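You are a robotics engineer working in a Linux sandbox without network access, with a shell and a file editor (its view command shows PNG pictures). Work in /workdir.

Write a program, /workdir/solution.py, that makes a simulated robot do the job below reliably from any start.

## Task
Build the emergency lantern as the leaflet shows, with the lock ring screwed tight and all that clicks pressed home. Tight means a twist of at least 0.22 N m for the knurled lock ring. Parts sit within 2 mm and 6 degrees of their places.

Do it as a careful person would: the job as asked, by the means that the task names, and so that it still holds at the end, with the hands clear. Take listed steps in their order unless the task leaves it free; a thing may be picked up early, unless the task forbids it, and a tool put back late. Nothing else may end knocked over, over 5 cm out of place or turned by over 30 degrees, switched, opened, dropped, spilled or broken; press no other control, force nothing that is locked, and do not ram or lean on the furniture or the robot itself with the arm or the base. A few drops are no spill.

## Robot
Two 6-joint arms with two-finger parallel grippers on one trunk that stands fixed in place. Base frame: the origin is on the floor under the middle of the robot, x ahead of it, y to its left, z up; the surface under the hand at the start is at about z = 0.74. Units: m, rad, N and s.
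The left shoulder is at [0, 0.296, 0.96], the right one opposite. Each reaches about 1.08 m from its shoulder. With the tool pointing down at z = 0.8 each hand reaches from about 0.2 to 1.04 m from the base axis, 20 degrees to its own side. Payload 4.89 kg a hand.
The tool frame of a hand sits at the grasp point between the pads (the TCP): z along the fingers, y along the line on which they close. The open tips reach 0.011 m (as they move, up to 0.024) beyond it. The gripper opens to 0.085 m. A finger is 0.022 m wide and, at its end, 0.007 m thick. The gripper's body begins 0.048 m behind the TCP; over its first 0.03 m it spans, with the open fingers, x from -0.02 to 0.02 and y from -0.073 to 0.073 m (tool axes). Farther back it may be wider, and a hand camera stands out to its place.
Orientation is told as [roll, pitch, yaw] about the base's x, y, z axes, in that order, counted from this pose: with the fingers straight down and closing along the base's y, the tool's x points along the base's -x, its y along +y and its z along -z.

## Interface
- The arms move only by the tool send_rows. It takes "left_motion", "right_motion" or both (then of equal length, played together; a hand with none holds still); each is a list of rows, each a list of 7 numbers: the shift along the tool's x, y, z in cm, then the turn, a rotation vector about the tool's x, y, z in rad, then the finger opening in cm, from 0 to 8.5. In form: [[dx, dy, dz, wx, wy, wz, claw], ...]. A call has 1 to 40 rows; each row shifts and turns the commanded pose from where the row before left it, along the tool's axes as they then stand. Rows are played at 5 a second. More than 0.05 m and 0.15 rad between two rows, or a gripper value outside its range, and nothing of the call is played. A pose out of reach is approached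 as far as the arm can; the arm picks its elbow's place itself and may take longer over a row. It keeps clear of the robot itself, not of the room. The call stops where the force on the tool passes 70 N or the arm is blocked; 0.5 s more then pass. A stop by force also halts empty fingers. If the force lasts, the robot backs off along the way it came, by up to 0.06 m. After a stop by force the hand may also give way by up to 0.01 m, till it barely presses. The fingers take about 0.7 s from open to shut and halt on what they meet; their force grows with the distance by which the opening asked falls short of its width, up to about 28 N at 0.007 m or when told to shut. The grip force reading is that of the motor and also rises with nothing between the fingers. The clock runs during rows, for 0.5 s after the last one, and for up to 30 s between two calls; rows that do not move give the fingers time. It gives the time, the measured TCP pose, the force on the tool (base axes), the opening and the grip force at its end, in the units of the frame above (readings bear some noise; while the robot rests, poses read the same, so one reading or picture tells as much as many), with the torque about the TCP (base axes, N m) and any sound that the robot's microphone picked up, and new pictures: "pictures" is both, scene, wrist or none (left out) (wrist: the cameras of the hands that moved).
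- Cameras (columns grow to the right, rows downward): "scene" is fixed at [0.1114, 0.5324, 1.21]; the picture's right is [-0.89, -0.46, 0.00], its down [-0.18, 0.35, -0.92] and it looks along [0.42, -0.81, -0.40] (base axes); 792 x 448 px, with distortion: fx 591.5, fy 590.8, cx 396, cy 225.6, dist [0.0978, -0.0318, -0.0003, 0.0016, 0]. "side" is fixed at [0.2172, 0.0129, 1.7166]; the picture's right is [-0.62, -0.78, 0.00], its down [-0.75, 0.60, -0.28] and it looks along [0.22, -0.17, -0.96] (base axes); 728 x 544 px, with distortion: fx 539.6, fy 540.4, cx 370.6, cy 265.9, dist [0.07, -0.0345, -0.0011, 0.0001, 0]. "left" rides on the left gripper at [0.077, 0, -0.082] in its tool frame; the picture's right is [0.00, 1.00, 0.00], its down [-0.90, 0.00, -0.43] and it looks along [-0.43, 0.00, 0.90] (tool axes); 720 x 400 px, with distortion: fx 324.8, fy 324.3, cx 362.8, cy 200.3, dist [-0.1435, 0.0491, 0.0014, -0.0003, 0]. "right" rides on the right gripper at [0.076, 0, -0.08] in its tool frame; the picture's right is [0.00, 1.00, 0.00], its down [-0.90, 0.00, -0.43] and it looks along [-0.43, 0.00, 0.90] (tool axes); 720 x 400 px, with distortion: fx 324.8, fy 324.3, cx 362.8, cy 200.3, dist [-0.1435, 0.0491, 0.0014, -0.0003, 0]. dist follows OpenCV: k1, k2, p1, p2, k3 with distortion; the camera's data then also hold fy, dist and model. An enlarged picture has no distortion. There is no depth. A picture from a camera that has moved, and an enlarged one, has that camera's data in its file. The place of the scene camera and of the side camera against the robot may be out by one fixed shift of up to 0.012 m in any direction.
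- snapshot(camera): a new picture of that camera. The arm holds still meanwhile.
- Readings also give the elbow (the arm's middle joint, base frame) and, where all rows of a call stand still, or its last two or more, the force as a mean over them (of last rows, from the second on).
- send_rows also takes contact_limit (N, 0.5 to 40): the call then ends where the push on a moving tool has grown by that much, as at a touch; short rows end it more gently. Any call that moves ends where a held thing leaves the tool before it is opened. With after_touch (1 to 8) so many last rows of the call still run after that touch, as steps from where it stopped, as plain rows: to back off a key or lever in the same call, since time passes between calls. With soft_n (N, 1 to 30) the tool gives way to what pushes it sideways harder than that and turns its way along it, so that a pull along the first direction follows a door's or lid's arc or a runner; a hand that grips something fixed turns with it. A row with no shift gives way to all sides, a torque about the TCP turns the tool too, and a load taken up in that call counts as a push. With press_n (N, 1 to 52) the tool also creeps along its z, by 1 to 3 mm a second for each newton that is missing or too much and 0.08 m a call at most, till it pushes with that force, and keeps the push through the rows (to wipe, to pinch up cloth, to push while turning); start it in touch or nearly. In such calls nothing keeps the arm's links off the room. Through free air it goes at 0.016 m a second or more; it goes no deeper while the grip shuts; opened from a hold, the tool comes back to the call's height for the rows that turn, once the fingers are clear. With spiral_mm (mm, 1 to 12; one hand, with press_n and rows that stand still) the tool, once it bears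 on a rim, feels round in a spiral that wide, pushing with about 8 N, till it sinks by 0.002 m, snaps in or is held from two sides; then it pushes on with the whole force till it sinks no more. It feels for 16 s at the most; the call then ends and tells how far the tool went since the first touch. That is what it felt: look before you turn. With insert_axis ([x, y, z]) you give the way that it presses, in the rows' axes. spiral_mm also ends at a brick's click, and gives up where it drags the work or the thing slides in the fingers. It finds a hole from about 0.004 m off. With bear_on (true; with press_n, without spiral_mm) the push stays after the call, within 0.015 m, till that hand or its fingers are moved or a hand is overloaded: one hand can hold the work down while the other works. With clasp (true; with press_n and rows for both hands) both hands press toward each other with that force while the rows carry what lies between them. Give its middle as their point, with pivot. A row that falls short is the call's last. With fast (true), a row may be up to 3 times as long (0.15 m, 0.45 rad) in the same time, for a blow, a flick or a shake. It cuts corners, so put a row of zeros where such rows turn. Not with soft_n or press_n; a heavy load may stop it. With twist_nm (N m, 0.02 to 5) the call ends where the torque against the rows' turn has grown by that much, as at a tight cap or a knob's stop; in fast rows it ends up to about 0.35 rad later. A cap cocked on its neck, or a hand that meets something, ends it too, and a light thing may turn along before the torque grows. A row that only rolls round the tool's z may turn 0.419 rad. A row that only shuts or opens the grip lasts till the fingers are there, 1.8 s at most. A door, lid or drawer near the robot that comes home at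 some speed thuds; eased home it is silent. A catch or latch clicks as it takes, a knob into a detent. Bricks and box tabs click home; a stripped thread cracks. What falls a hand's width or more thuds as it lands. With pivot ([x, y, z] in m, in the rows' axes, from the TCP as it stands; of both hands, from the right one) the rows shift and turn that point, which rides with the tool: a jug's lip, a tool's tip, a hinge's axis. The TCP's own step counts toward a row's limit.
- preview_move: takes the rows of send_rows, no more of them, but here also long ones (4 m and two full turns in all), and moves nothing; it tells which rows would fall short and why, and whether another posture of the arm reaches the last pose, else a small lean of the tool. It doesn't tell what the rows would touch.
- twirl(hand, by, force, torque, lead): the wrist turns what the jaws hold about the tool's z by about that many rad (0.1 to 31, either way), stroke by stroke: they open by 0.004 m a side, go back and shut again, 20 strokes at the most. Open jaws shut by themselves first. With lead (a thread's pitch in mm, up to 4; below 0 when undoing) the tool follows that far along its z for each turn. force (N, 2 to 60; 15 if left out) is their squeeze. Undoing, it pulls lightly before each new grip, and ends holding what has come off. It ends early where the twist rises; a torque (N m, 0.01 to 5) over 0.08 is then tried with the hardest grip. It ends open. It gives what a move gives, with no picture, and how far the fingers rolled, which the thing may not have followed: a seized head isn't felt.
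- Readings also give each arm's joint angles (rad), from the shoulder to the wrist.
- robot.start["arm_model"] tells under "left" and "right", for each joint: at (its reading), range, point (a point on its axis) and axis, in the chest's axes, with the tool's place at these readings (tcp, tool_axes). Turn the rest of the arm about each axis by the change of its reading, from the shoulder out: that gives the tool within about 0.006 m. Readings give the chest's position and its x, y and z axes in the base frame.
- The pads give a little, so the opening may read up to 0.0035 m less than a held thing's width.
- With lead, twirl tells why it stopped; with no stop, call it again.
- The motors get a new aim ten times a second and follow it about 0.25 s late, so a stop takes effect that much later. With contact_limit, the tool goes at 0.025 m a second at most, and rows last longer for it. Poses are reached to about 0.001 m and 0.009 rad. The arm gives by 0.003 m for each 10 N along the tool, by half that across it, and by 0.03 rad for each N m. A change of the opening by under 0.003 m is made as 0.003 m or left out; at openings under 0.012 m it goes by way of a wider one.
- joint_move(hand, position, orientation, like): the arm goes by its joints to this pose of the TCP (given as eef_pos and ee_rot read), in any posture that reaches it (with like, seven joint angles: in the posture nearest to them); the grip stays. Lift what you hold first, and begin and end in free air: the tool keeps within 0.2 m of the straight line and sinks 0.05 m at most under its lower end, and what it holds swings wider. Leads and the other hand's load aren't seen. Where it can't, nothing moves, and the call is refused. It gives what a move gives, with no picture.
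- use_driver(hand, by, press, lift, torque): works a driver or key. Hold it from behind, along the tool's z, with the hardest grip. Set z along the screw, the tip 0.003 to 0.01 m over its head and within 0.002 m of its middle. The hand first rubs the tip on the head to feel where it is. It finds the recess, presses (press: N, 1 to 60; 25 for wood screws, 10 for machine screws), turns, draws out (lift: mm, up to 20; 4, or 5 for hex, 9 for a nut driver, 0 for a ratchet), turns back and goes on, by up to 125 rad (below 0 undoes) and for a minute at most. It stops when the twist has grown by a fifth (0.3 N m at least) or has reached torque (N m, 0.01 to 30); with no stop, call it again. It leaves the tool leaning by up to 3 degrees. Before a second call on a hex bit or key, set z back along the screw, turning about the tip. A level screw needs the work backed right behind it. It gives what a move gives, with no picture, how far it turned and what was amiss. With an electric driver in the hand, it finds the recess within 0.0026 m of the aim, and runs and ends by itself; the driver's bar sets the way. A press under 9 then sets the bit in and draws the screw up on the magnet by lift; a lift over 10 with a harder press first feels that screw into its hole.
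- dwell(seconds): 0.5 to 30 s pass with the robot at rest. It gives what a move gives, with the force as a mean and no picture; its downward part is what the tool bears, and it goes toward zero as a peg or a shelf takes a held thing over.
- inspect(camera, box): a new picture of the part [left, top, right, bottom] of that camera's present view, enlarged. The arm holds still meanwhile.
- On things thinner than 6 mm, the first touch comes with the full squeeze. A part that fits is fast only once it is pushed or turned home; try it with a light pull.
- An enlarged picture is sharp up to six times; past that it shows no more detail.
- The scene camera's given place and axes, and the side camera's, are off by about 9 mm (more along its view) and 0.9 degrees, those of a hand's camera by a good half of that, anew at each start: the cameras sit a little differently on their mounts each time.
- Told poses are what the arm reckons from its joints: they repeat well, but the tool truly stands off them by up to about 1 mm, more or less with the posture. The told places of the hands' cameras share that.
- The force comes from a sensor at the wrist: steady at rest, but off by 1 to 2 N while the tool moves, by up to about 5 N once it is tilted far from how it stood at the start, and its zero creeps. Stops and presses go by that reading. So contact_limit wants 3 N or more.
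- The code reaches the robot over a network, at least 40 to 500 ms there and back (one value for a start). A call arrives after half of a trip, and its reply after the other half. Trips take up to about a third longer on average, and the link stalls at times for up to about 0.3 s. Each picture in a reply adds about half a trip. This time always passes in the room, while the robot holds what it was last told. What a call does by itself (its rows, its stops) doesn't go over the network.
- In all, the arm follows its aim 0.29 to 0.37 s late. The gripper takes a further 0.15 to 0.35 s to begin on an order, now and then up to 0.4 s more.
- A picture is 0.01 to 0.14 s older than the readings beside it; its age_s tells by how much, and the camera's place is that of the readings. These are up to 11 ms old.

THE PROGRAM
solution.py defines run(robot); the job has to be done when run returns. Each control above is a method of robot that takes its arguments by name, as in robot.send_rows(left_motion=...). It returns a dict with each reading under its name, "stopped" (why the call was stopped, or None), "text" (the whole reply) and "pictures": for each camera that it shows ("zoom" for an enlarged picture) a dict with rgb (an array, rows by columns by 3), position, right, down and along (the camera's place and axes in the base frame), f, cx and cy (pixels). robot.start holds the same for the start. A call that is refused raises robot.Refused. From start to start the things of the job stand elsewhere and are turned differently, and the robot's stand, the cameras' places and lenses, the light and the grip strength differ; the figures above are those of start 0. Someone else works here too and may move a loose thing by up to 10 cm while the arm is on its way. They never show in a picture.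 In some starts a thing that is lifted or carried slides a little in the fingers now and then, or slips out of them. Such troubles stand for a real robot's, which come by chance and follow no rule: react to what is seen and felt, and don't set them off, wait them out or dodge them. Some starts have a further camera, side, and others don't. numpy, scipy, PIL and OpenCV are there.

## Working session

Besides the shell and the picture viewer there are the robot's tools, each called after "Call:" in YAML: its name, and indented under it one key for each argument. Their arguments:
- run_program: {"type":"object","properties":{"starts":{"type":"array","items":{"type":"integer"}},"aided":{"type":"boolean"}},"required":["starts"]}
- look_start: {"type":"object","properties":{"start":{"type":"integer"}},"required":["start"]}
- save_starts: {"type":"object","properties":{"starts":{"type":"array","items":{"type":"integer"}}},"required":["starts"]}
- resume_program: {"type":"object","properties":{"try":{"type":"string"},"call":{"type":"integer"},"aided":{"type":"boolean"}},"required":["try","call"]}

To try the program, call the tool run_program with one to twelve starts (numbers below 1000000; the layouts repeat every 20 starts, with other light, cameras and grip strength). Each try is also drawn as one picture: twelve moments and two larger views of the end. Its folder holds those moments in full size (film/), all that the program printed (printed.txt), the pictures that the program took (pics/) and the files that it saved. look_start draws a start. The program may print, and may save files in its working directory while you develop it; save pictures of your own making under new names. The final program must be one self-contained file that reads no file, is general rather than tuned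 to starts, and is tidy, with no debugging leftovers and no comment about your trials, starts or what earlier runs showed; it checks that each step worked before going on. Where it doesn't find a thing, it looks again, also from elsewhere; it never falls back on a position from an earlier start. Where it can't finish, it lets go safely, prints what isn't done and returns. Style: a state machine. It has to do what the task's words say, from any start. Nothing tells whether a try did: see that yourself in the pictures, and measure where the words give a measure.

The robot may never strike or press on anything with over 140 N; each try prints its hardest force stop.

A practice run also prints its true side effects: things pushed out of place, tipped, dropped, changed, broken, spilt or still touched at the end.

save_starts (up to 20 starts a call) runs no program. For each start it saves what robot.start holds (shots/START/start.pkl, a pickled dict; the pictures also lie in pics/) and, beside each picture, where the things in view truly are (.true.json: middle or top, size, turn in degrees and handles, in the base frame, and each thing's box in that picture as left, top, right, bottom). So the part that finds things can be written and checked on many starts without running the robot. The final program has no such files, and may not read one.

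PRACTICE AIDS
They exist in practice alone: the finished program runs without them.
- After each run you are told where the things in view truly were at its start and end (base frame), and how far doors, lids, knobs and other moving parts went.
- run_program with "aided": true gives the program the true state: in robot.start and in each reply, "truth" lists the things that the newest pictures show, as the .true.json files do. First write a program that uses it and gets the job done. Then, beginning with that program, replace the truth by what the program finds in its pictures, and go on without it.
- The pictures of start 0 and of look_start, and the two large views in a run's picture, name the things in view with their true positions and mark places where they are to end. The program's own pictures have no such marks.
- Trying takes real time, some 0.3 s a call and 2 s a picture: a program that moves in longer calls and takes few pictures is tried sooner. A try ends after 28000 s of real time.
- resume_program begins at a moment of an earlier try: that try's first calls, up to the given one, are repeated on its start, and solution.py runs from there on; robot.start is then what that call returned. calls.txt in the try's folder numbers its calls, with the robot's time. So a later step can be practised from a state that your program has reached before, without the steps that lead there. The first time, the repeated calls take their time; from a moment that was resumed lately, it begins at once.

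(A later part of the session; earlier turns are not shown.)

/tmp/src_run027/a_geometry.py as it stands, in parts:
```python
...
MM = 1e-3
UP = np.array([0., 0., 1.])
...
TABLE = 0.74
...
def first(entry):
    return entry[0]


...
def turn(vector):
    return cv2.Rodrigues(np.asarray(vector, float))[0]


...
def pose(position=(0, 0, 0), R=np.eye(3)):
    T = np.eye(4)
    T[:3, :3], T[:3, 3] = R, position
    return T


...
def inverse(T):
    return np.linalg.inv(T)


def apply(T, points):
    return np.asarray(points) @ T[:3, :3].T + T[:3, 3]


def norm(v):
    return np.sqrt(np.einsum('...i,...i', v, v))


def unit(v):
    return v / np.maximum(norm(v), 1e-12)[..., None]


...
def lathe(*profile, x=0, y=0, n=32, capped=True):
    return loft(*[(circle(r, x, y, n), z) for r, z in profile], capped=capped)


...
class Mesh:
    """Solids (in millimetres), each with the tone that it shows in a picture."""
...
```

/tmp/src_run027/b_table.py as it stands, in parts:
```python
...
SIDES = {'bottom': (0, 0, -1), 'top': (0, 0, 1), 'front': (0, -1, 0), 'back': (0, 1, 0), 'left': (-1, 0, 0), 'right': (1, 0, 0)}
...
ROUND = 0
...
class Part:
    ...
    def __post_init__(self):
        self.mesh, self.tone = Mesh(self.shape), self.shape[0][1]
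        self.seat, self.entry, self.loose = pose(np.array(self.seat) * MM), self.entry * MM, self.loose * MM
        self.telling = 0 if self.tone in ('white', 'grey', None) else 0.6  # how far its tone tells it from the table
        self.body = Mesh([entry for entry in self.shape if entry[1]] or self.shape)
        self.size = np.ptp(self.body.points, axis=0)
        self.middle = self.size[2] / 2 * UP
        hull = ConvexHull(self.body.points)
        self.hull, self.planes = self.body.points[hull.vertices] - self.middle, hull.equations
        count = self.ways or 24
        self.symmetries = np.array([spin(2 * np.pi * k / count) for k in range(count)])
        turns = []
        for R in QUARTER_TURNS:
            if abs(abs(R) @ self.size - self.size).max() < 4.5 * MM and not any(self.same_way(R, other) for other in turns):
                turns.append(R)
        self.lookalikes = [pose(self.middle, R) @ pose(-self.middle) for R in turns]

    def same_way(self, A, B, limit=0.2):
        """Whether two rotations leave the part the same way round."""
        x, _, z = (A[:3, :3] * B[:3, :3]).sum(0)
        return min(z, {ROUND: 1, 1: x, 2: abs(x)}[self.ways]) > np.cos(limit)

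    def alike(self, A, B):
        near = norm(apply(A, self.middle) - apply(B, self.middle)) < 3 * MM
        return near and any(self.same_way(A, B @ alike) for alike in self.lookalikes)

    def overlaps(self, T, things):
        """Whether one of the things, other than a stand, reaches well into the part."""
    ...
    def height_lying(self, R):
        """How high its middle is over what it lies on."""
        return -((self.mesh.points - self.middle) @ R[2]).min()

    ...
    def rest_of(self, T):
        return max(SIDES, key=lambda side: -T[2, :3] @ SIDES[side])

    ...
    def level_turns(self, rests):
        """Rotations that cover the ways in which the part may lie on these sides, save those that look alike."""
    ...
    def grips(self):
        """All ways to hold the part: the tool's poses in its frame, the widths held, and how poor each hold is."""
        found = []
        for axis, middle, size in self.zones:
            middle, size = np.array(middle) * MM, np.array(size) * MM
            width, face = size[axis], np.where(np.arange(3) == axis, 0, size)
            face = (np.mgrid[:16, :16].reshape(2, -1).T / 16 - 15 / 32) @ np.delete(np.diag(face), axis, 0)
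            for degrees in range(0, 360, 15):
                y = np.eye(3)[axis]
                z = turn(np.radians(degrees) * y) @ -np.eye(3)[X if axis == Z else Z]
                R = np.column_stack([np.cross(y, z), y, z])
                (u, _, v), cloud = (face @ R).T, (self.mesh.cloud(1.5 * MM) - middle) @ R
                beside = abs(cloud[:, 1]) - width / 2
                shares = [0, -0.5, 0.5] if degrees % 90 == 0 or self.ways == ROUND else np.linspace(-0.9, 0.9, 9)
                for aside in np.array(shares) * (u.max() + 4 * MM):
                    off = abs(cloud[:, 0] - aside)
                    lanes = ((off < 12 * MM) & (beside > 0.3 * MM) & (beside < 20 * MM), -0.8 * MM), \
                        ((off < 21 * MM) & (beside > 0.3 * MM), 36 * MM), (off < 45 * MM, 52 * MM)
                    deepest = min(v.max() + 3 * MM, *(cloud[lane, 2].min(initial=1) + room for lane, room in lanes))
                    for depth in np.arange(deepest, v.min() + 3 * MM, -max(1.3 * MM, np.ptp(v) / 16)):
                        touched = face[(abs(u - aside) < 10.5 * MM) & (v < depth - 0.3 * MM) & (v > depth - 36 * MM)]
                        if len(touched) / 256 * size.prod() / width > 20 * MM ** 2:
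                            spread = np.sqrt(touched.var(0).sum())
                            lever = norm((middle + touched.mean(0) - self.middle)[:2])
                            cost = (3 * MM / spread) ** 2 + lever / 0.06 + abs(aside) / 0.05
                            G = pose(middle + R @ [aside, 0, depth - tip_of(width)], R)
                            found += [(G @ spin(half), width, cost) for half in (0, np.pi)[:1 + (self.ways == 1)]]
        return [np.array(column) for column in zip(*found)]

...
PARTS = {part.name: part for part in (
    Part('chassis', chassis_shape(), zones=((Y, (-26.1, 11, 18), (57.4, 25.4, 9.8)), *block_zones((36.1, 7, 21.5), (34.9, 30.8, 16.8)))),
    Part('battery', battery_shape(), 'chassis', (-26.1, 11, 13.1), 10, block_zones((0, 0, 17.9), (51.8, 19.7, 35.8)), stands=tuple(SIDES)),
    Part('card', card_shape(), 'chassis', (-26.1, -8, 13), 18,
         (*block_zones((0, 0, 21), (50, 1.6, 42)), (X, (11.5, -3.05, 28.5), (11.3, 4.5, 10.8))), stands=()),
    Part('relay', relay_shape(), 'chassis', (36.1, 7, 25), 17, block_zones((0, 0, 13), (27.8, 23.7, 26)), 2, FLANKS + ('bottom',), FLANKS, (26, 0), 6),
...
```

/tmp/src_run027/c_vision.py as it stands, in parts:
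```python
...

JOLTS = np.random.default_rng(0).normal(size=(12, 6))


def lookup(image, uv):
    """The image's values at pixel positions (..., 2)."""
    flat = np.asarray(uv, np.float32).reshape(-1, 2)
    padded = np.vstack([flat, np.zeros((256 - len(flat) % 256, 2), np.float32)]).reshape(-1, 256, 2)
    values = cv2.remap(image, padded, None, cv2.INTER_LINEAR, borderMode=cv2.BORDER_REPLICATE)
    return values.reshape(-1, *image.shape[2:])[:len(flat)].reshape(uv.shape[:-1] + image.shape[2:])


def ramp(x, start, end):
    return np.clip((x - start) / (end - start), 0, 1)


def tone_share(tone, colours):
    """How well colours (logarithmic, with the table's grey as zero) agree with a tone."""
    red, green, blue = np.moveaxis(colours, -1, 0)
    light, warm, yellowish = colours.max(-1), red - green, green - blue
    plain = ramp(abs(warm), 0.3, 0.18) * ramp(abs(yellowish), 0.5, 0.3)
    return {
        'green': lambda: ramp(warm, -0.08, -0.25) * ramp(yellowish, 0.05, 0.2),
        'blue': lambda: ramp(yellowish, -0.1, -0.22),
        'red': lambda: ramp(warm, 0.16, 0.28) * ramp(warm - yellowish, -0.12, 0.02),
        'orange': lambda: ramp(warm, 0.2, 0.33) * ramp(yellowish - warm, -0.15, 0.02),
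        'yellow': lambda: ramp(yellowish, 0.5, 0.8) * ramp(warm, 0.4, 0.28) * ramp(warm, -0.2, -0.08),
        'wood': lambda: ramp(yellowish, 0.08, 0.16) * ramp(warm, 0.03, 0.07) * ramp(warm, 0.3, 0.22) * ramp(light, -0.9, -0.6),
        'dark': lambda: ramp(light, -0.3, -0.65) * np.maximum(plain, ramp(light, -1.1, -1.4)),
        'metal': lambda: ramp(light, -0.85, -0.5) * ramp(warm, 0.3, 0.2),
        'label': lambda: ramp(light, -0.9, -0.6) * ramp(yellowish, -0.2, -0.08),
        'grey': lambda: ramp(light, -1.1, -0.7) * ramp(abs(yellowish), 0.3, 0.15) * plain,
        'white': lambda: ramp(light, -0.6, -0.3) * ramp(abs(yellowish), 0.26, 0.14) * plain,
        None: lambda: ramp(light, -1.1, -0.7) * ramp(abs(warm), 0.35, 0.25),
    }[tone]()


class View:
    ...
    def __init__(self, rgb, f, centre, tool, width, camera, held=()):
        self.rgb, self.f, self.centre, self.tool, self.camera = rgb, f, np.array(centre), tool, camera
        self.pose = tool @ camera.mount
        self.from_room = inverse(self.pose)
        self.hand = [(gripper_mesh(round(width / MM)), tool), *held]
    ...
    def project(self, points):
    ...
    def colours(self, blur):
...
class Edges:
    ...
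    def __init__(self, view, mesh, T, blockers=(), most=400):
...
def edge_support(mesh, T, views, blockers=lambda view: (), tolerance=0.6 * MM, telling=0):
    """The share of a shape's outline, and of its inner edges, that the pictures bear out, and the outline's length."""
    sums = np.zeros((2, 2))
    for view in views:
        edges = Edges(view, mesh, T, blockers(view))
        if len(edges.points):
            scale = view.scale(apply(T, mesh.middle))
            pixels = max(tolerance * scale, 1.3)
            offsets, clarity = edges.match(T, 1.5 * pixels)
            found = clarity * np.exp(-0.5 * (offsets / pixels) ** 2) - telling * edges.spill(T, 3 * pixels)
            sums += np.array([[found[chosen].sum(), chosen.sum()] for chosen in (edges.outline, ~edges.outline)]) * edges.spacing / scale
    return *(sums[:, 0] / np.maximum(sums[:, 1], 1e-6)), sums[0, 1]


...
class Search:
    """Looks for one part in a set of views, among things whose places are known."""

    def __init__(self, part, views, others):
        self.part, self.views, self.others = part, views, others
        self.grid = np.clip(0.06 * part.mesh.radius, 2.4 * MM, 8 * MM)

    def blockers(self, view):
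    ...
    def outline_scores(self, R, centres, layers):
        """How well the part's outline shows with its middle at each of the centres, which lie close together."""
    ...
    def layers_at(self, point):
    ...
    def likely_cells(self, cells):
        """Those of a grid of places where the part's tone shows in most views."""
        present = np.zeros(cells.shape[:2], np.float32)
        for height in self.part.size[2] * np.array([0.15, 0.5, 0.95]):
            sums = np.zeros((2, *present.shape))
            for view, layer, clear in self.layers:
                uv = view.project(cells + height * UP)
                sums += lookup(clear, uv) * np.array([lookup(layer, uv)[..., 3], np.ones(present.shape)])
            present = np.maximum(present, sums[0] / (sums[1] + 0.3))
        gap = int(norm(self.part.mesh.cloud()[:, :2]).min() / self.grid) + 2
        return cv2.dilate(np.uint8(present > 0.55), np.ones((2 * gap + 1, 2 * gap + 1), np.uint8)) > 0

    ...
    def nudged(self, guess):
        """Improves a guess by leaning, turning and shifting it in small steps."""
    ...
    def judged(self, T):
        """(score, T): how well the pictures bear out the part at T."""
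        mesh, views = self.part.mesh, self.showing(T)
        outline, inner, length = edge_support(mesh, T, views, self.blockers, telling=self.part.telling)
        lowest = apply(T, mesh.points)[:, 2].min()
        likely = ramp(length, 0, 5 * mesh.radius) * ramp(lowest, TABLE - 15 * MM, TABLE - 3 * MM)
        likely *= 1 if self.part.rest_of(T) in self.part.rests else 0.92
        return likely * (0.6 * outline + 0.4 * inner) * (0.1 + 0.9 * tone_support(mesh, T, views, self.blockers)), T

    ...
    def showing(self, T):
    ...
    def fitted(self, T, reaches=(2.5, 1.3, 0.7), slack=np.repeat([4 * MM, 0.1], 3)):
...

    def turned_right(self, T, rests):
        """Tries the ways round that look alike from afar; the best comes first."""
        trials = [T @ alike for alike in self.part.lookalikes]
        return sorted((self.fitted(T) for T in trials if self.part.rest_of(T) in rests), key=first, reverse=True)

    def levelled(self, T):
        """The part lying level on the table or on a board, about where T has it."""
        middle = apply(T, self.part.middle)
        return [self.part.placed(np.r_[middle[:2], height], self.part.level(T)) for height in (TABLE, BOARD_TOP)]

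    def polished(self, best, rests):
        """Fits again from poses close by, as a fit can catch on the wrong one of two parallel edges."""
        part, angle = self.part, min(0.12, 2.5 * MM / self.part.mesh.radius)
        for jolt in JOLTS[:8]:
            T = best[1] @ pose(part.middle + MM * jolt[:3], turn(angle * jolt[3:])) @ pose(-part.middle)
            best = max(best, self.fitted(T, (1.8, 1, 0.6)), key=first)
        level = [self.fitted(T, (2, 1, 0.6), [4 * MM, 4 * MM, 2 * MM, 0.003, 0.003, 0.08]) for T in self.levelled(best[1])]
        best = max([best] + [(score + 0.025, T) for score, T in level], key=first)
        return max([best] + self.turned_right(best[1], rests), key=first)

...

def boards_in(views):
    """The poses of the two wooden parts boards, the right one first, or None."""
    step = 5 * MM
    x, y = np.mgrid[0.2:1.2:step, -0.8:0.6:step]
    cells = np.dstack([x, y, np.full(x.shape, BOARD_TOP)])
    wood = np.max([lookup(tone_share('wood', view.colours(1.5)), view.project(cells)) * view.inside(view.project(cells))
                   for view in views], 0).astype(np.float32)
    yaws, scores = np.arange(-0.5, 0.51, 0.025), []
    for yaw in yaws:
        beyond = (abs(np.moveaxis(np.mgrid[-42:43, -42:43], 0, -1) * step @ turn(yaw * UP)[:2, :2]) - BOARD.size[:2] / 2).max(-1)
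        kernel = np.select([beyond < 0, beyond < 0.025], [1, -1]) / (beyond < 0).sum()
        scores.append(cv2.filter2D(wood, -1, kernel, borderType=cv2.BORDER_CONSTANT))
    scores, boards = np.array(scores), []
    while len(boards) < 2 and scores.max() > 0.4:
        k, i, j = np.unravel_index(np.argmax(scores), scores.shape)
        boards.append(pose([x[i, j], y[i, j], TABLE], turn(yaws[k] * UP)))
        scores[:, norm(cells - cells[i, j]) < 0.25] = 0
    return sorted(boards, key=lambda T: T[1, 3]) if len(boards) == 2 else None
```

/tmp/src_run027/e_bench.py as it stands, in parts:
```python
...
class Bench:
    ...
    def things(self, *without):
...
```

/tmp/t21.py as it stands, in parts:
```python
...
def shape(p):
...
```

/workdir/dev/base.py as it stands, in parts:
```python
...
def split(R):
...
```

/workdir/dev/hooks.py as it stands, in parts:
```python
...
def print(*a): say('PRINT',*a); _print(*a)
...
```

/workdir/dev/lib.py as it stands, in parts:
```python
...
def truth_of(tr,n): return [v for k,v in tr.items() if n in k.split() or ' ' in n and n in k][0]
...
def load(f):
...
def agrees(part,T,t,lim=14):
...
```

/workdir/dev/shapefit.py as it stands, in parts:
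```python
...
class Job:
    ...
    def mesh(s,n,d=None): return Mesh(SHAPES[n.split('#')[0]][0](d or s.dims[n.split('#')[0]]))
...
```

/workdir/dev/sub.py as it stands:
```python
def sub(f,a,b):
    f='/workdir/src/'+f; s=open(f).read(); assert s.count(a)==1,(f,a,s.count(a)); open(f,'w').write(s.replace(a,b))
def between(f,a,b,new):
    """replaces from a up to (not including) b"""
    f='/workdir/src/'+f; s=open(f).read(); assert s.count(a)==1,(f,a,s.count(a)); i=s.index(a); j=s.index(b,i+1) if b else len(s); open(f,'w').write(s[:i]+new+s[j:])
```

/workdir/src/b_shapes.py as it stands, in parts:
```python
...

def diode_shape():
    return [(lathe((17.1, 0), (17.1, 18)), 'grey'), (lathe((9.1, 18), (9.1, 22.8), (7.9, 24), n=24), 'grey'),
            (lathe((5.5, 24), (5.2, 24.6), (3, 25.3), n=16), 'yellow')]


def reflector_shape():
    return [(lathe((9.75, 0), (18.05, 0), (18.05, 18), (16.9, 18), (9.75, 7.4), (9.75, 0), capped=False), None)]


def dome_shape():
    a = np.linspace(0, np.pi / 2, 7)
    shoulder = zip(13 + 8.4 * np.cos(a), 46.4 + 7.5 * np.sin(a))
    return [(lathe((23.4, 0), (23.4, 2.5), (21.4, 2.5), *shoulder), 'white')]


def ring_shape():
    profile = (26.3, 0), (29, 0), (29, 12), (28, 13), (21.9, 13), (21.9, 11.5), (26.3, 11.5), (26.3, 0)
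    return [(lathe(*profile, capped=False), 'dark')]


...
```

View /tmp/a.png

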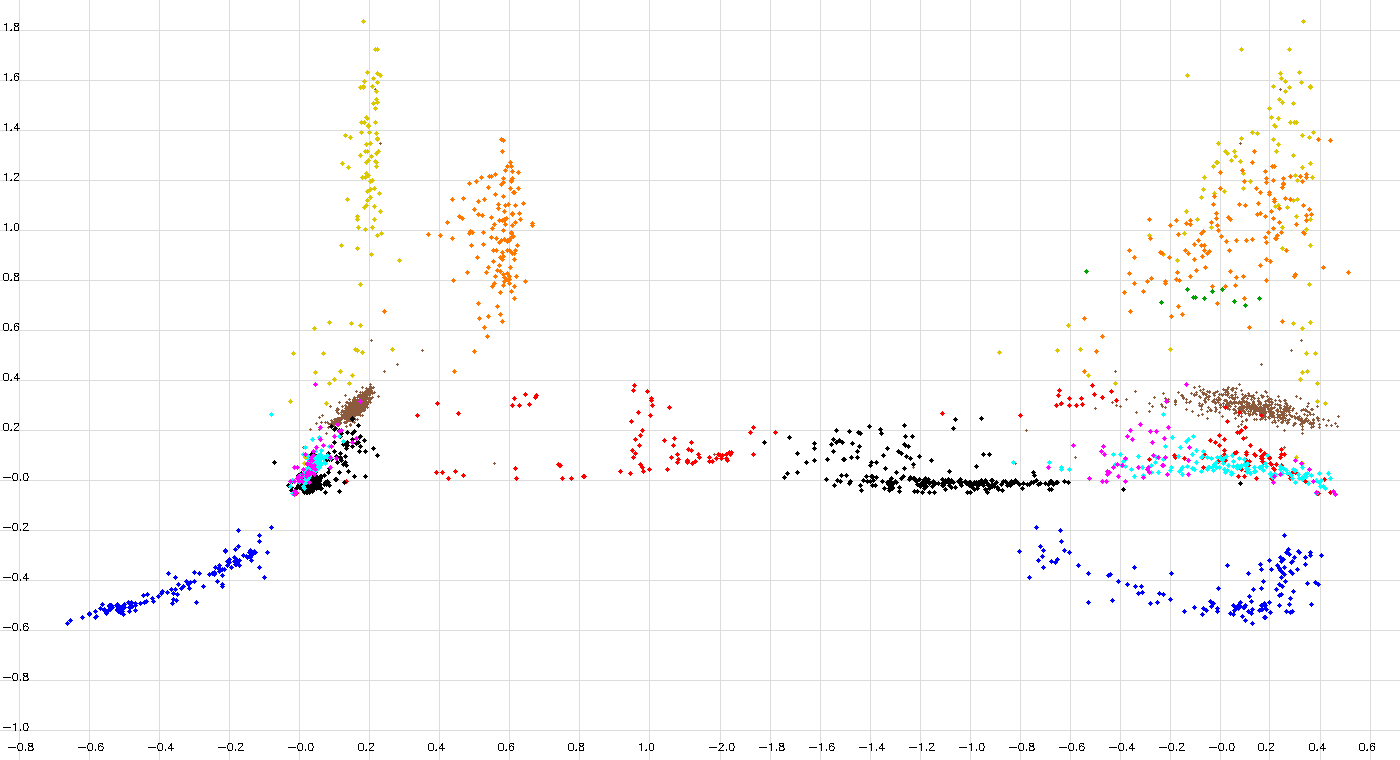

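```bash
cd /workdir; python3 - <<'E'
exec(open('/workdir/dev/sub.py').read())
f='c_vision.py'
sub(f,"""        'yellow': lambda: ramp(yellowish, 0.5, 0.8) * ramp(warm, 0.4, 0.28) * ramp(warm, -0.2, -0.08),
""","""        'yellow': lambda: ramp(yellowish - abs(warm), 0.2, 0.42) * ramp(warm, 0.4, 0.28) * ramp(warm, -0.2, -0.08),
""")
sub(f,'''    """The share of a shape's outline, and of its inner edges, that the pictures bear out, and the outline's length."""''',
'''    """The shares of a shape's outline and of its inner edges that the pictures bear out, then the lengths of the two."""''')
sub(f,"1e-6)), sums[0, 1]","1e-6)), *sums[:, 1]")
sub(f,"outline, inner, length = edge_support","outline, inner, length, _ = edge_support")
sub(f,"""    def __init__(self, part, views, others):
        self.part, self.views, self.others = part, views, others
        self.grid = np.clip(0.06 * part.mesh.radius, 2.4 * MM, 8 * MM)
""","""    def __init__(self, part, views, others, coarseness=1):
        self.part, self.views, self.others = part, views, others
        self.grid = coarseness * np.clip(0.06 * part.mesh.radius, 2.4 * MM, 8 * MM)
""")
sub(f,"np.uint8(present > 0.55)","np.uint8(present > 0.55 - self.part.telling / 4)")
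between(f,"    def turned_right","    def levelled",'''    def turned_right(self, T, rests=tuple(SIDES), bias=0.03):
        """(score, T) for the likeliest of the ways round that look alike from afar; the way that T is round has a bias."""
        trials, ranks = [self.fitted(T @ alike) for alike in self.part.lookalikes if self.part.rest_of(T @ alike) in rests], []
        for score, trial in trials:
            outline, inner, length, more = edge_support(self.part.mesh, trial, self.showing(trial), self.blockers, 0.35 * MM)
            ranks.append(score + outline + (inner - 0.35) * more / (length + MM) + bias * self.part.same_way(T, trial, 0.5))
        return trials[np.argmax(ranks)] if trials else (0, T)

''')
between(f,"    def polished","def boards_in",'''    def polished(self, best):
        """Fits again from poses close by, as a fit can catch on the wrong one of two parallel edges."""
        part, angle = self.part, min(0.12, 2.5 * MM / self.part.mesh.radius)
        for jolt in JOLTS[:8]:
            T = best[1] @ pose(part.middle + MM * jolt[:3], turn(angle * jolt[3:])) @ pose(-part.middle)
            best = max(best, self.fitted(T, (1.8, 1, 0.6)), key=first)
        score, T = self.turned_right(best[1])
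        best = best if part.same_way(T, best[1], 0.5) and score < best[0] else (score, T)
        level = [self.fitted(T, (2, 1, 0.6), [4 * MM, 4 * MM, 2 * MM, 0.003, 0.003, 0.08]) for T in self.levelled(best[1])]
        return max([best] + [(score + 0.025, T) for score, T in level], key=first)

    def refined(self, guesses, rests, most):
        """Fits the part to some of the guesses; gives (score, T) for each, the best first."""
        part, found, tried = self.part, [(0, None)], []
        for score, R, middle, (_, unturned, unmoved) in sorted(((*self.nudged(guess), guess) for guess in guesses), key=first, reverse=True):
            starts = [pose(at, turned) @ pose(-part.middle) for at, turned in ((middle, R), (unmoved, unturned))]
            if len(tried) == most or score < 0.7 * found[0][0] or any(part.alike(starts[0], T) for T in tried):
                continue
            tried.append(starts[0])
            score, T = max((self.fitted(T, (3, 1.5)) for T in starts), key=first)
            if score > 0.45 * found[0][0]:
                score, T = self.turned_right(T, rests)
            found = sorted(found + [(score * (0.5 if part.overlaps(T, self.others) else 1), T)], key=first, reverse=True)
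        return found

    def within(self, low, high, rests, ground=TABLE + 4 * MM):
        """The sightings (score, T) of the part lying about level in an area, the best first."""
        return self.refined(self.guesses(low, high, ground, rests, 12), rests, 7)

    def around(self, point):
        """The best (score, T) close to a point, with the part lying or leaning any way."""
        part, coarse = self.part, Search(self.part, self.views, self.others, 1.8)
        cells, layers = point + np.mgrid[-3:4, -3:4, -3:4].reshape(3, -1).T * coarse.grid, coarse.layers_at(point)
        guesses, kept = [], []
        for R in [*part.level_turns(tuple(SIDES)), *ANY_TURNS[:300 if part.ways == ROUND else None]]:
            centres = cells[abs(cells[:, 2] - part.height_lying(R) - TABLE - 0.04) < 0.04 + coarse.grid]
            scores = coarse.outline_scores(R, centres, layers) if len(centres) else ()
            guesses += [(scores.max(), R, centres[np.argmax(scores)])] if len(centres) else []
        for guess in sorted(guesses, key=first, reverse=True):
            if len(kept) < 24 and not any(part.same_way(guess[1] @ alike[:3, :3], other[1], 0.25) for other in kept for alike in part.lookalikes):
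                kept.append(guess)
        return self.refined([(0, *coarse.nudged(guess)[1:]) for guess in kept], tuple(SIDES), 8)[0]


''')
sub(f,"JOLTS = np.random.default_rng(0).normal(size=(12, 6))\n","JOLTS = np.random.default_rng(0).normal(size=(12, 6))\nANY_TURNS = Rotation.from_quat(np.random.default_rng(0).normal(size=(1200, 4))).as_matrix()\n")
E
cat > /tmp/t45.py <<'E'
"""close look without a prior: around() on logged locates"""
exec(open('/workdir/dev/lib.py').read())
F=[]
for f in sorted(glob.glob('/workdir/runs/027_start*/v*_locate_*.pkl')):
    d=pickle.load(open(f,'rb')); t=truth_of(d['truth'],d['name'])
    if t['centre'][2]>.7 and norm(apply(d['T'],PARTS[d['name']].mesh.middle)-t['centre'])<.02 and (min(abs(t['tilt']-a) for a in(0,90,180))>6 or t['tilt']>20 and len(F)%3==0 or hash(f[-20:].encode().hex()[::3]) is None): F.append(f)
    elif t['tilt']>20 and t['centre'][2]>.7 and int(f.split('/v')[1][:4])%4==0: F.append(f)
k=int(sys.argv[1]); rng=np.random.default_rng(k)
for f in F[k::2]:
    d,V,b=load(f); part=PARTS[d['name']]; t=truth_of(d['truth'],part.name); S=Search(part,V,b.things(part.name)); t0=time.time()
    s,T=S.around(t['centre']+rng.uniform(-1,1,3)*.007)
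    if T is not None: s,T=S.polished((s,T))
    e=(apply(T,part.mesh.middle)-t['centre'])*1000
    print('ok ' if norm(e)<3.6 and agrees(part,T,t,5) and s>.4 else 'BAD',part.name,f[23:31],f'{s:.2f}',e.round(),round(np.degrees(np.arccos(T[2,2]))),t['tilt'],f'{time.time()-t0:.0f}s',flush=True)
E
python3 /tmp/t45.py 0 > /tmp/o1 2>&1 & python3 /tmp/t45.py 1 > /tmp/o2 2>&1; wait; cat /tmp/o1 /tmp/o2 | sort | cut -c1-100 | awk '/^ok/{printf "%s %s %s t%s %s| ", $2,$4,"",$(NF-1),$NF; next} {print}'
```

```text
BAD battery 42/v0241 0.74 [-1.  1.  1.] 80 100 3s
BAD battery 56/v0065 0.71 [-1. -0.  0.] 89 90 3s
BAD deck 42/v0496 0.55 [  1.   6. -16.] 161 19 4s
BAD diode 43/v0369 0.38 [-6.  1.  5.] 180 146 5s
BAD diode 46/v0652 0.38 [ 1. -1. -3.] 152 16 5s
BAD diode 55/v0253 0.34 [-2. -0.  8.] 165 19 5s
BAD dome 50/v0187 0.33 [-0.  7. 10.] 54 93 5s
BAD reflector 58/v0097 0.50 [-0. -0.  0.] 0 180 4s
battery 0.69  t12 3s| battery 0.75  t13 3s| battery 0.71  t90 3s| battery 0.74  t56 3s| battery 0.78  t12 3s| battery 0.77  t8 3s| card 0.73  t90 3s| card 0.75  t90 3s| card 0.70  t90 4s| card 0.71  t90 3s| deck 0.74  t9 4s| diode 0.59  t17 4s| diode 0.67  t15 4s| diode 0.65  t18 3s| diode 0.45  t90 4s| diode 0.64  t14 4s| dome 0.59  t129 4s| dome 0.57  t180 4s| dome 0.63  t93 3s| dome 0.42  t160 4s| dome 0.73  t93 4s| fuse 0.77  t90 3s| fuse 0.77  t91 4s| fuse 0.82  t97 3s| fuse 0.77  t90 3s| fuse 0.83  t90 3s| fuse 0.86  t90 2s| fuse 0.82  t90 3s| jack 0.69  t90 5s| jack 0.71  t180 4s| jack 0.46  t90 7s| jack 0.79  t14 4s| knob 0.73  t89 8s| knob 0.72  t90 6s| knob 0.80  t90 6s| knob 0.72  t86 5s| knob 0.69  t86 6s| reflector 0.61  t16 3s| reflector 0.51  t90 4s| reflector 0.68  t11 3s| reflector 0.58  t90 4s| reflector 0.65  t10 3s| reflector 0.65  t180 3s| reflector 0.57  t90 3s| reflector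 0.65  t12 3s| reflector 0.64  t16 3s| reflector 0.65  t90 4s| relay 0.79  t90 5s| relay 0.74  t108 5s| relay 0.75  t73 4s| relay 0.71  t99 5s| relay 0.72  t96 6s| relay 0.67  t90 6s| relay 0.70  t101 5s| ring 0.55  t9 2s| ring 0.49  t7 4s| ring 0.59  t10 2s| ring 0.61  t28 3s| ring 0.57  t7 2s| ring 0.62  t180 2s| ring 0.58  t7 3s| ring 0.54  t172 4s| ring 0.74  t90 3s| ring 0.61  t7 3s| ring 0.61  t8 2s| ring 0.66  t12 2s| ring 0.63  t8 2s| ring 0.53  t7 3s| ring 0.52  t173 3s| ring 0.63  t8 2s| ring 0.61  t180 3s| rocker 0.62  t90 6s| rocker 0.77  t90 7s| rocker 0.69  t27 7s| rocker 0.81  t91 4s| rocker 0.78  t90 5s| shell 0.75  t14 5s| 
```

```bash
cd /workdir; python3 dev/truecrop.py /tmp/a.png 42/v0496_loc 43/v0369_loc 46/v0652_loc 50/v0187_loc 58/v0097_loc 50/v0430_loc 56/v0296_loc 43/v0525_loc raw=1 px=300 cols=6 n=3
```

```text
(no output)
```

View /tmp/a.png

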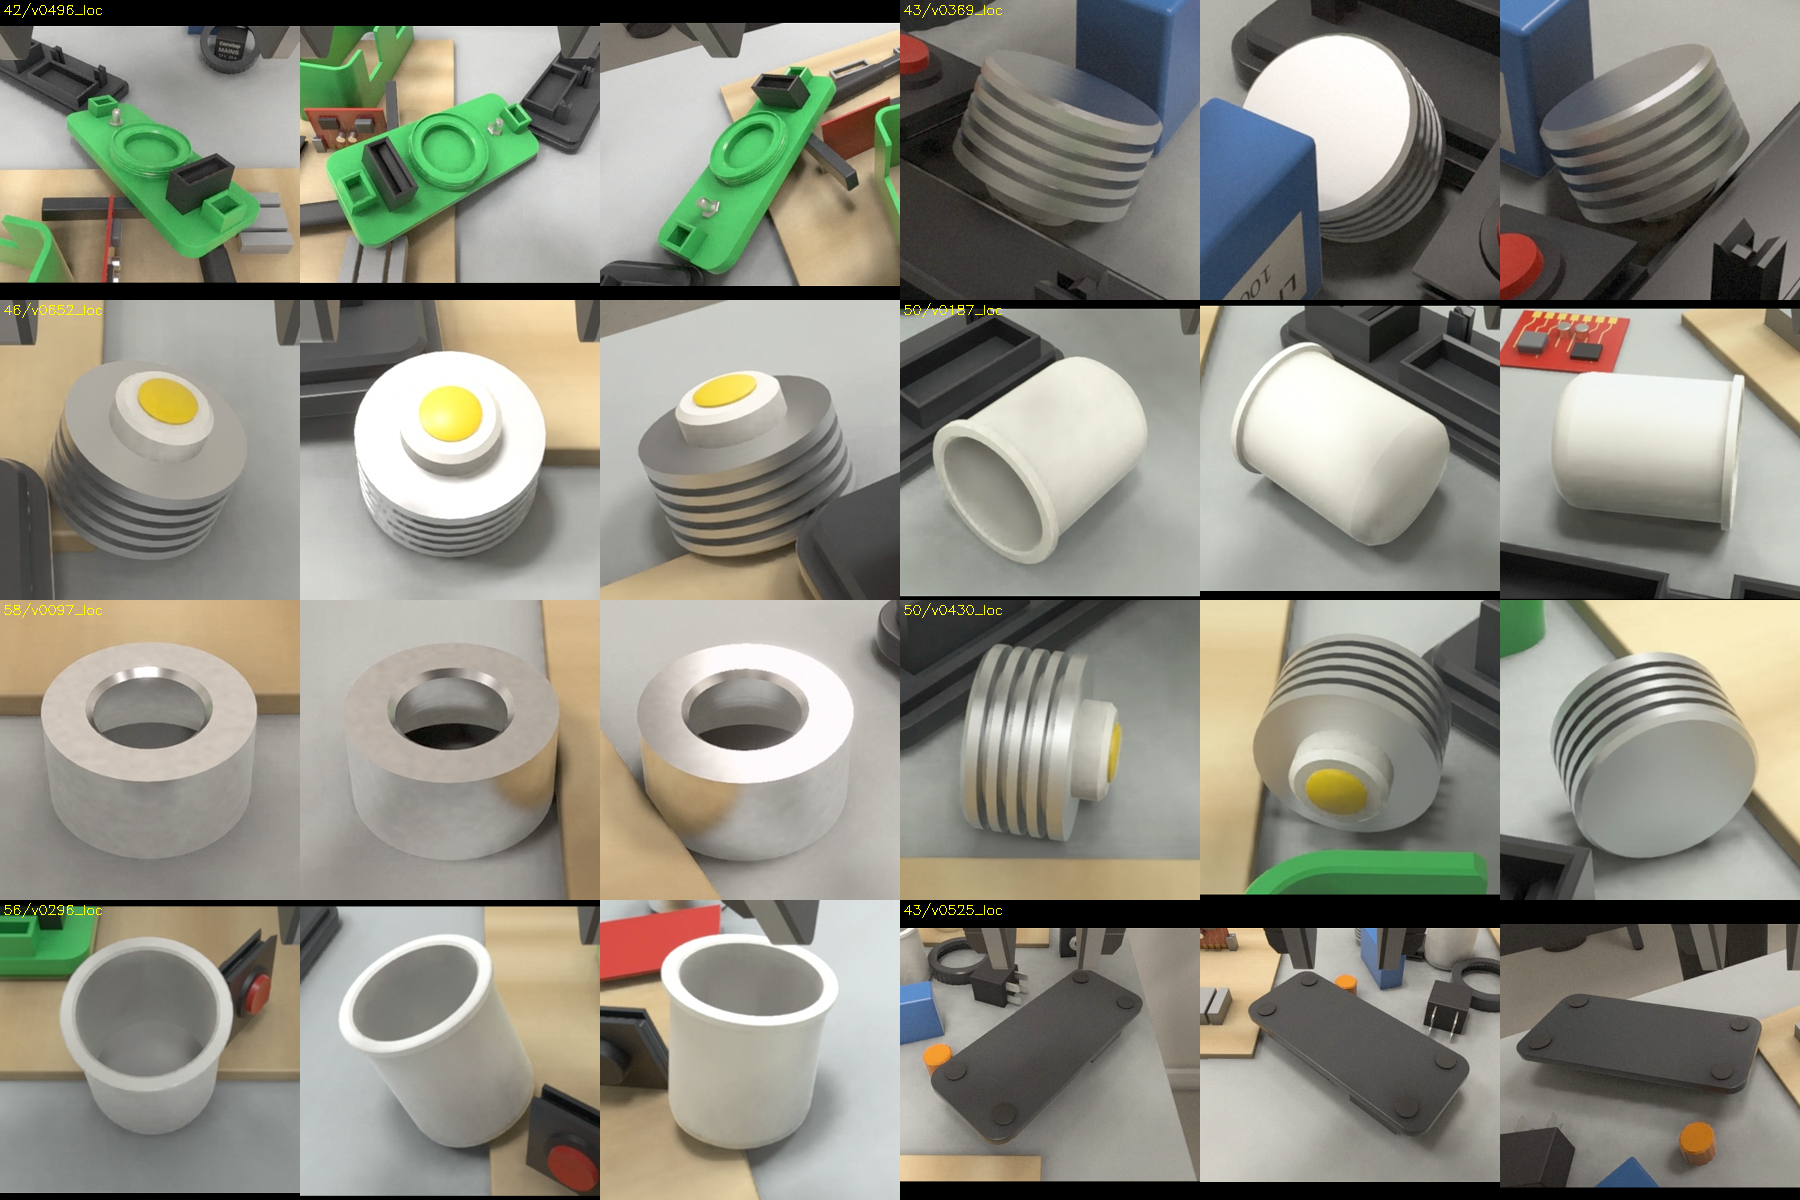

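```bash
cd /workdir; cat > /tmp/t46.py <<'E'
exec(open('/workdir/dev/lib.py').read())
def prof(name,sel,pts):
    out=[]
    for f in sorted(glob.glob(f'/workdir/runs/027_start*/v*_locate_{name}.pkl')):
        d,V,b=load(f); T=d['T']; part=PARTS[name]; t=truth_of(d['truth'],name)
        if norm(apply(T,part.mesh.middle)-t['centre'])>.0015 or not agrees(part,T,t,3) or not sel(t['tilt']): continue
        for v in V:
            eye=apply(inverse(T),v.pose[:3,3]); P=pts(eye)
            if P is not None: out.append(lookup(v.colours(.7),v.project(apply(T,P*MM))).mean(-1).mean(0))
    o=np.array(out); return len(o),np.median(o-o.mean(1,keepdims=True),0)
def around_eye(eye,angles): a=np.arctan2(eye[1],eye[0])+np.array(angles); return np.cos(a)[:,None],np.sin(a)[:,None]
z=np.arange(-1,19,.2)
def side(eye):
    if abs(unit(eye)[2])>.75: return None
    c,s=around_eye(eye,(-.5,-.25,0,.25,.5)); return np.stack([17.1*c+0*z,17.1*s+0*z,z+0*c],-1)
n,p=prof('diode',lambda t:True,side); print(n,' '.join(f'{a:.1f}:{b*100:.0f}' for a,b in zip(z,p)))
r=np.arange(8,25,.2)
def bottom(eye):
    if unit(eye)[2]>-.4: return None
    c,s=around_eye(eye,(-1.7,-1.57,-1.4,1.4,1.57,1.7)); return np.stack([r*c,r*s,0*r*c],-1)
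for name in('dome','reflector','diode'):
    try: n,p=prof(name,lambda t:t>80,bottom); print(name,n,' '.join(f'{a:.1f}:{b*100:.0f}' for a,b in zip(r,p)))
    except Exception as e: print(name,e)
E
python3 /tmp/t46.py
```

```text
50 -1.0:8 -0.8:4 -0.6:-0 -0.4:-3 -0.2:-7 -0.0:-12 0.2:-14 0.4:-12 0.6:-4 0.8:8 1.0:18 1.2:21 1.4:22 1.6:22 1.8:22 2.0:23 2.2:23 2.4:22 2.6:19 2.8:8 3.0:-15 3.2:-38 3.4:-50 3.6:-54 3.8:-56 4.0:-53 4.2:-49 4.4:-30 4.6:-3 4.8:16 5.0:22 5.2:24 5.4:25 5.6:25 5.8:25 6.0:24 6.2:18 6.4:2 6.6:-25 6.8:-45 7.0:-53 7.2:-56 7.4:-57 7.6:-55 7.8:-43 8.0:-21 8.2:6 8.4:23 8.6:27 8.8:28 9.0:29 9.2:29 9.4:28 9.6:26 9.8:15 10.0:-9 10.2:-34 10.4:-49 10.6:-53 10.8:-55 11.0:-56 11.2:-53 11.4:-35 11.6:-10 11.8:15 12.0:27 12.2:29 12.4:30 12.6:29 12.8:29 13.0:29 13.2:24 13.4:7 13.6:-18 13.8:-39 14.0:-50 14.2:-53 14.4:-55 14.6:-54 14.8:-47 15.0:-25 15.2:2 15.4:23 15.6:28 15.8:30 16.0:29 16.2:29 16.4:29 16.6:29 16.8:29 17.0:29 17.2:30 17.4:30 17.6:32 17.8:39 18.0:47 18.2:55 18.4:58 18.6:59 18.8:59
dome 14 8.0:-28 8.2:-27 8.4:-27 8.6:-27 8.8:-27 9.0:-27 9.2:-27 9.4:-27 9.6:-27 9.8:-27 10.0:-26 10.2:-26 10.4:-26 10.6:-26 10.8:-26 11.0:-26 11.2:-26 11.4:-26 11.6:-26 11.8:-25 12.0:-25 12.2:-25 12.4:-24 12.6:-24 12.8:-23 13.0:-23 13.2:-23 13.4:-22 13.6:-22 13.8:-21 14.0:-21 14.2:-20 14.4:-19 14.6:-18 14.8:-18 15.0:-18 15.2:-18 15.4:-17 15.6:-17 15.8:-17 16.0:-16 16.2:-16 16.4:-15 16.6:-14 16.8:-14 17.0:-13 17.2:-12 17.4:-11 17.6:-10 17.8:-9 18.0:-7 18.2:-5 18.4:-3 18.6:1 18.8:8 19.0:19 19.2:31 19.4:38 19.6:44 19.8:45 20.0:47 20.2:50 20.4:51 20.6:51 20.8:51 21.0:52 21.2:52 21.4:51 21.6:51 21.8:51 22.0:51 22.2:52 22.4:51 22.6:51 22.8:49 23.0:48 23.2:42 23.4:34 23.6:23 23.8:17 24.0:6 24.2:4 24.4:3 24.6:2 24.8:1
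reflector 14 8.0:-27 8.2:-27 8.4:-30 8.6:-32 8.8:-34 9.0:-34 9.2:-29 9.4:-15 9.6:-6 9.8:-5 10.0:-5 10.2:-5 10.4:-1 10.6:0 10.8:10 11.0:9 11.2:9 11.4:9 11.6:9 11.8:9 12.0:9 12.2:9 12.4:9 12.6:9 12.8:9 13.0:10 13.2:10 13.4:10 13.6:10 13.8:10 14.0:10 14.2:10 14.4:10 14.6:10 14.8:10 15.0:10 15.2:9 15.4:9 15.6:9 15.8:9 16.0:9 16.2:9 16.4:9 16.6:9 16.8:10 17.0:10 17.2:9 17.4:9 17.6:9 17.8:9 18.0:6 18.2:3 18.4:3 18.6:-2 18.8:-2 19.0:-2 19.2:-2 19.4:-2 19.6:-1 19.8:-2 20.0:-2 20.2:-2 20.4:-2 20.6:-2 20.8:-2 21.0:-2 21.2:-2 21.4:-2 21.6:-2 21.8:-2 22.0:-2 22.2:-2 22.4:-1 22.6:-1 22.8:0 23.0:1 23.2:2 23.4:2 23.6:3 23.8:4 24.0:4 24.2:5 24.4:5 24.6:5 24.8:6
diode 3 8.0:-11 8.2:-11 8.4:-11 8.6:-11 8.8:-11 9.0:-11 9.2:-11 9.4:-11 9.6:-11 9.8:-11 10.0:-11 10.2:-11 10.4:-11 10.6:-11 10.8:-11 11.0:-11 11.2:-11 11.4:-11 11.6:-11 11.8:-11 12.0:-11 12.2:-11 12.4:-10 12.6:-10 12.8:-11 13.0:-11 13.2:-11 13.4:-11 13.6:-11 13.8:-11 14.0:-11 14.2:-11 14.4:-11 14.6:-10 14.8:-11 15.0:-11 15.2:-11 15.4:-10 15.6:-10 15.8:-8 16.0:-7 16.2:-10 16.4:-6 16.6:-6 16.8:-5 17.0:-1 17.2:1 17.4:0 17.6:0 17.8:2 18.0:2 18.2:2 18.4:3 18.6:3 18.8:4 19.0:5 19.2:6 19.4:6 19.6:7 19.8:7 20.0:8 20.2:9 20.4:10 20.6:11 20.8:12 21.0:13 21.2:14 21.4:14 21.6:15 21.8:16 22.0:16 22.2:17 22.4:17 22.6:18 22.8:18 23.0:18 23.2:19 23.4:19 23.6:19 23.8:19 24.0:19 24.2:20 24.4:20 24.6:20 24.8:20
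```

```bash
cd /workdir; python3 - <<'E'
exec(open('/workdir/dev/sub.py').read())
f='b_shapes.py'
between(f,"def diode_shape","def ring_shape",'''def diode_shape():
    solids = [(lathe((16.1, 0), (17.1, 1), (17.1, 18)), 'grey'), (lathe((9.1, 18), (9.1, 22.8), (7.9, 24), n=24), 'grey'),
              (lathe((5.5, 24), (5.2, 24.6), (3, 25.3), n=16), 'yellow')]
    return solids + [(lathe((17.16, z), (17.16, z + 1.55)), 'dark') for z in (2.95, 6.45, 9.95, 13.45)]


def reflector_shape():
    profile = (10.7, 0), (18.05, 0), (18.05, 18), (16.9, 18), (9.75, 7.4), (9.5, 1.2), (10.7, 0)
    return [(lathe(*profile, capped=False), None)]


def dome_shape():
    a = np.linspace(0, np.pi / 2, 7)
    shoulder = zip(13 + 8.4 * np.cos(a), 46.4 + 7.5 * np.sin(a))
    return [(lathe((19.05, 48), (19.05, 0), (23.4, 0), (23.4, 2.5), (21.4, 2.5), *shoulder), 'white')]


''')
f='b_table.py'
sub(f,"""        self.lookalikes = [pose(self.middle, R) @ pose(-self.middle) for R in turns]
""","""        bulk = max((solid[..., 2] for solid, _ in self.shape), key=np.ptp) if self.name != 'x' else None
""") if False else None
sub(f,"""        self.lookalikes = [pose(self.middle, R) @ pose(-self.middle) for R in turns]
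""","""        bulk = Mesh(self.shape[:1]).middle * UP
        self.lookalikes = [pose(bulk, R) @ pose(-bulk) for R in turns]
""")
sub(f,"""(off < 45 * MM, 52 * MM)""","""(off < 45 * MM, 52 * MM), ((off < 21 * MM) & (beside > -5 * MM), 44 * MM)""")
sub(f,"""    def alike(self, A, B):
        near = norm(apply(A, self.middle) - apply(B, self.middle)) < 3 * MM
        return near and any(self.same_way(A, B @ alike) for alike in self.lookalikes)
""","""    def alike(self, A, B):
        return any(self.same_way(A, T) and norm(apply(A - T, self.middle)) < 3 * MM for T in B @ self.lookalikes)
""")
E
python3 - <<'E'
exec(open('/workdir/dev/lib.py').read())
for n,p in PARTS.items(): print(n,(Mesh(p.shape[:1]).middle[2]*1000).round(1),(p.middle[2]*1000).round(1),len(p.lookalikes),end='; ')
E
cat > /tmp/t47.py <<'E'
"""close look, with and without the logged prior: t47.py parts"""
exec(open('/workdir/dev/lib.py').read())
rng=np.random.default_rng(1)
for name in sys.argv[1:]:
  for f in sorted(glob.glob(f'/workdir/runs/027_start*/v*_locate_{name}.pkl')):
    d,V,b=load(f); part=PARTS[d['name']]; t=truth_of(d['truth'],part.name); S=Search(part,V,b.things(part.name)); t0=time.time()
    if norm(apply(d['T'],part.mesh.middle)-t['centre'])>.02: continue
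    out=[]
    for s,T in (S.fitted(d['T']@pose(rng.normal(size=3)*.001,turn(rng.normal(size=3)*.03)),(4,2,1,.6)),S.around(t['centre']+rng.uniform(-1,1,3)*.007)):
        s,T=S.polished((s,T)); e=(apply(T,part.mesh.middle)-t['centre'])*1000-[0,0,3*(name=='deck')]
        out.append((norm(e)<2 and agrees(part,T,t,4) and s>.4,f'{s:.2f} {e.round()} {round(np.degrees(np.arccos(T[2,2])))}'))
    print('ok ' if out[0][0] and out[1][0] else 'BAD',part.name,f[23:31],out[0][1],'|',out[1][1],'|',t['tilt'],flush=True)
E
python3 /tmp/t47.py diode deck > /tmp/o1 2>&1 & python3 /tmp/t47.py dome reflector > /tmp/o2 2>&1; wait; cat /tmp/o1 /tmp/o2 | sort | cut -c1-100 | awk '/^ok/{printf "%s %s t%s| ", $2,$4,$NF; next} {print}'
```

```text
chassis 3.8 15.5 4; battery 17.9 17.9 4; card 21.0 21.0 4; relay 13.0 13.0 12; shell 28.9 28.9 8; rocker 16.0 16.0 8; jack 16.0 16.0 8; deck 4.0 13.6 4; diode 9.0 12.7 2; reflector 9.0 9.0 2; dome 27.0 27.0 2; ring 6.5 6.5 2; fuse 10.7 10.7 2; knob 7.5 7.5 6; handle 42.7 48.5 2; BAD deck 42/v0496 0.19 [-1.  4. -8.] 150 | 0.74 [-1.  0. -0.] 19 | 19
BAD diode 41/v0266 0.73 [-1.  1. -0.] 90 | 0.31 [-1.  1. -0.] 119 | 90
BAD diode 43/v0369 0.40 [-2.  0.  5.] 131 | 0.28 [-4. -2. 15.] 128 | 146
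BAD diode 55/v0253 0.82 [1. 0. 1.] 19 | 0.37 [-2. -1. -4.] 180 | 19
BAD diode 55/v0279 0.79 [-0.  1.  0.] 0 | 0.30 [ 1. -9.  0.] 180 | 0
BAD diode 57/v0556 0.19 [-1. -0. -1.] 132 | 0.54 [-0. -1.  0.] 90 | 90
BAD dome 43/v0422 0.27 [ 1. -1.  3.] 23 | 0.59 [0. 0. 1.] 129 | 129
BAD dome 50/v0187 0.64 [-0.  0.  1.] 93 | 0.32 [-1.  7. 10.] 58 | 93
BAD reflector 41/v0433 0.69 [-1.  1. -0.] 0 | 0.35 [-3.  2.  0.] 0 | 0
BAD reflector 42/v0065 0.67 [-0.  1.  0.] 180 | 0.47 [-0.  1.  0.] 0 | 180
BAD reflector 46/v0286 0.70 [ 0. -0.  1.] 0 | 0.29 [-9.  1.  8.] 48 | 0
BAD reflector 56/v0534 0.68 [-0.  0.  0.] 0 | 0.22 [  9. -11.  15.] 51 | 0
BAD reflector 58/v0097 0.69 [-0. -0.  1.] 180 | 0.27 [-1. -3.  1.] 180 | 180
deck 0.71 t0| deck 0.76 t0| deck 0.72 t0| deck 0.74 t3| deck 0.74 t0| deck 0.78 t0| deck 0.74 t9| deck 0.79 t0| deck 0.82 t0| deck 0.73 t0| deck 0.68 t3| deck 0.77 t0| deck 0.69 t0| deck 0.76 t0| deck 0.75 t3| deck 0.74 t0| deck 0.76 t5| deck 0.79 t0| diode 0.77 t0| diode 0.80 t0| diode 0.75 t90| diode 0.72 t90| diode 0.76 t0| diode 0.72 t17| diode 0.74 t16| diode 0.72 t90| diode 0.55 t90| diode 0.69 t0| diode 0.82 t0| diode 0.81 t15| diode 0.72 t0| diode 0.75 t90| diode 0.77 t0| diode 0.73 t180| diode 0.69 t90| diode 0.69 t0| diode 0.75 t18| diode 0.79 t14| diode 0.77 t0| dome 0.62 t0| dome 0.73 t0| dome 0.70 t0| dome 0.76 t0| dome 0.73 t0| dome 0.61 t0| dome 0.74 t0| dome 0.62 t180| dome 0.61 t93| dome 0.75 t0| dome 0.74 t0| dome 0.55 t180| dome 0.59 t93| dome 0.79 t0| dome 0.68 t0| dome 0.74 t0| dome 0.74 t0| dome 0.68 t0| dome 0.46 t160| dome 0.57 t93| dome 0.73 t0| dome 0.78 t0| dome 0.57 t93| dome 0.76 t0| dome 0.72 t0| dome 0.71 t93| dome 0.78 t0| reflector 0.71 t0| reflector 0.69 t0| reflector 0.70 t0| reflector 0.63 t16| reflector 0.56 t90| reflector 0.73 t0| reflector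 0.71 t0| reflector 0.77 t0| reflector 0.73 t11| reflector 0.77 t0| reflector 0.60 t90| reflector 0.66 t90| reflector 0.72 t0| reflector 0.69 t10| reflector 0.75 t0| reflector 0.73 t180| reflector 0.61 t90| reflector 0.73 t0| reflector 0.70 t12| reflector 0.62 t90| reflector 0.68 t0| reflector 0.67 t16| reflector 0.69 t90| reflector 0.60 t90| reflector 0.73 t0| 
```

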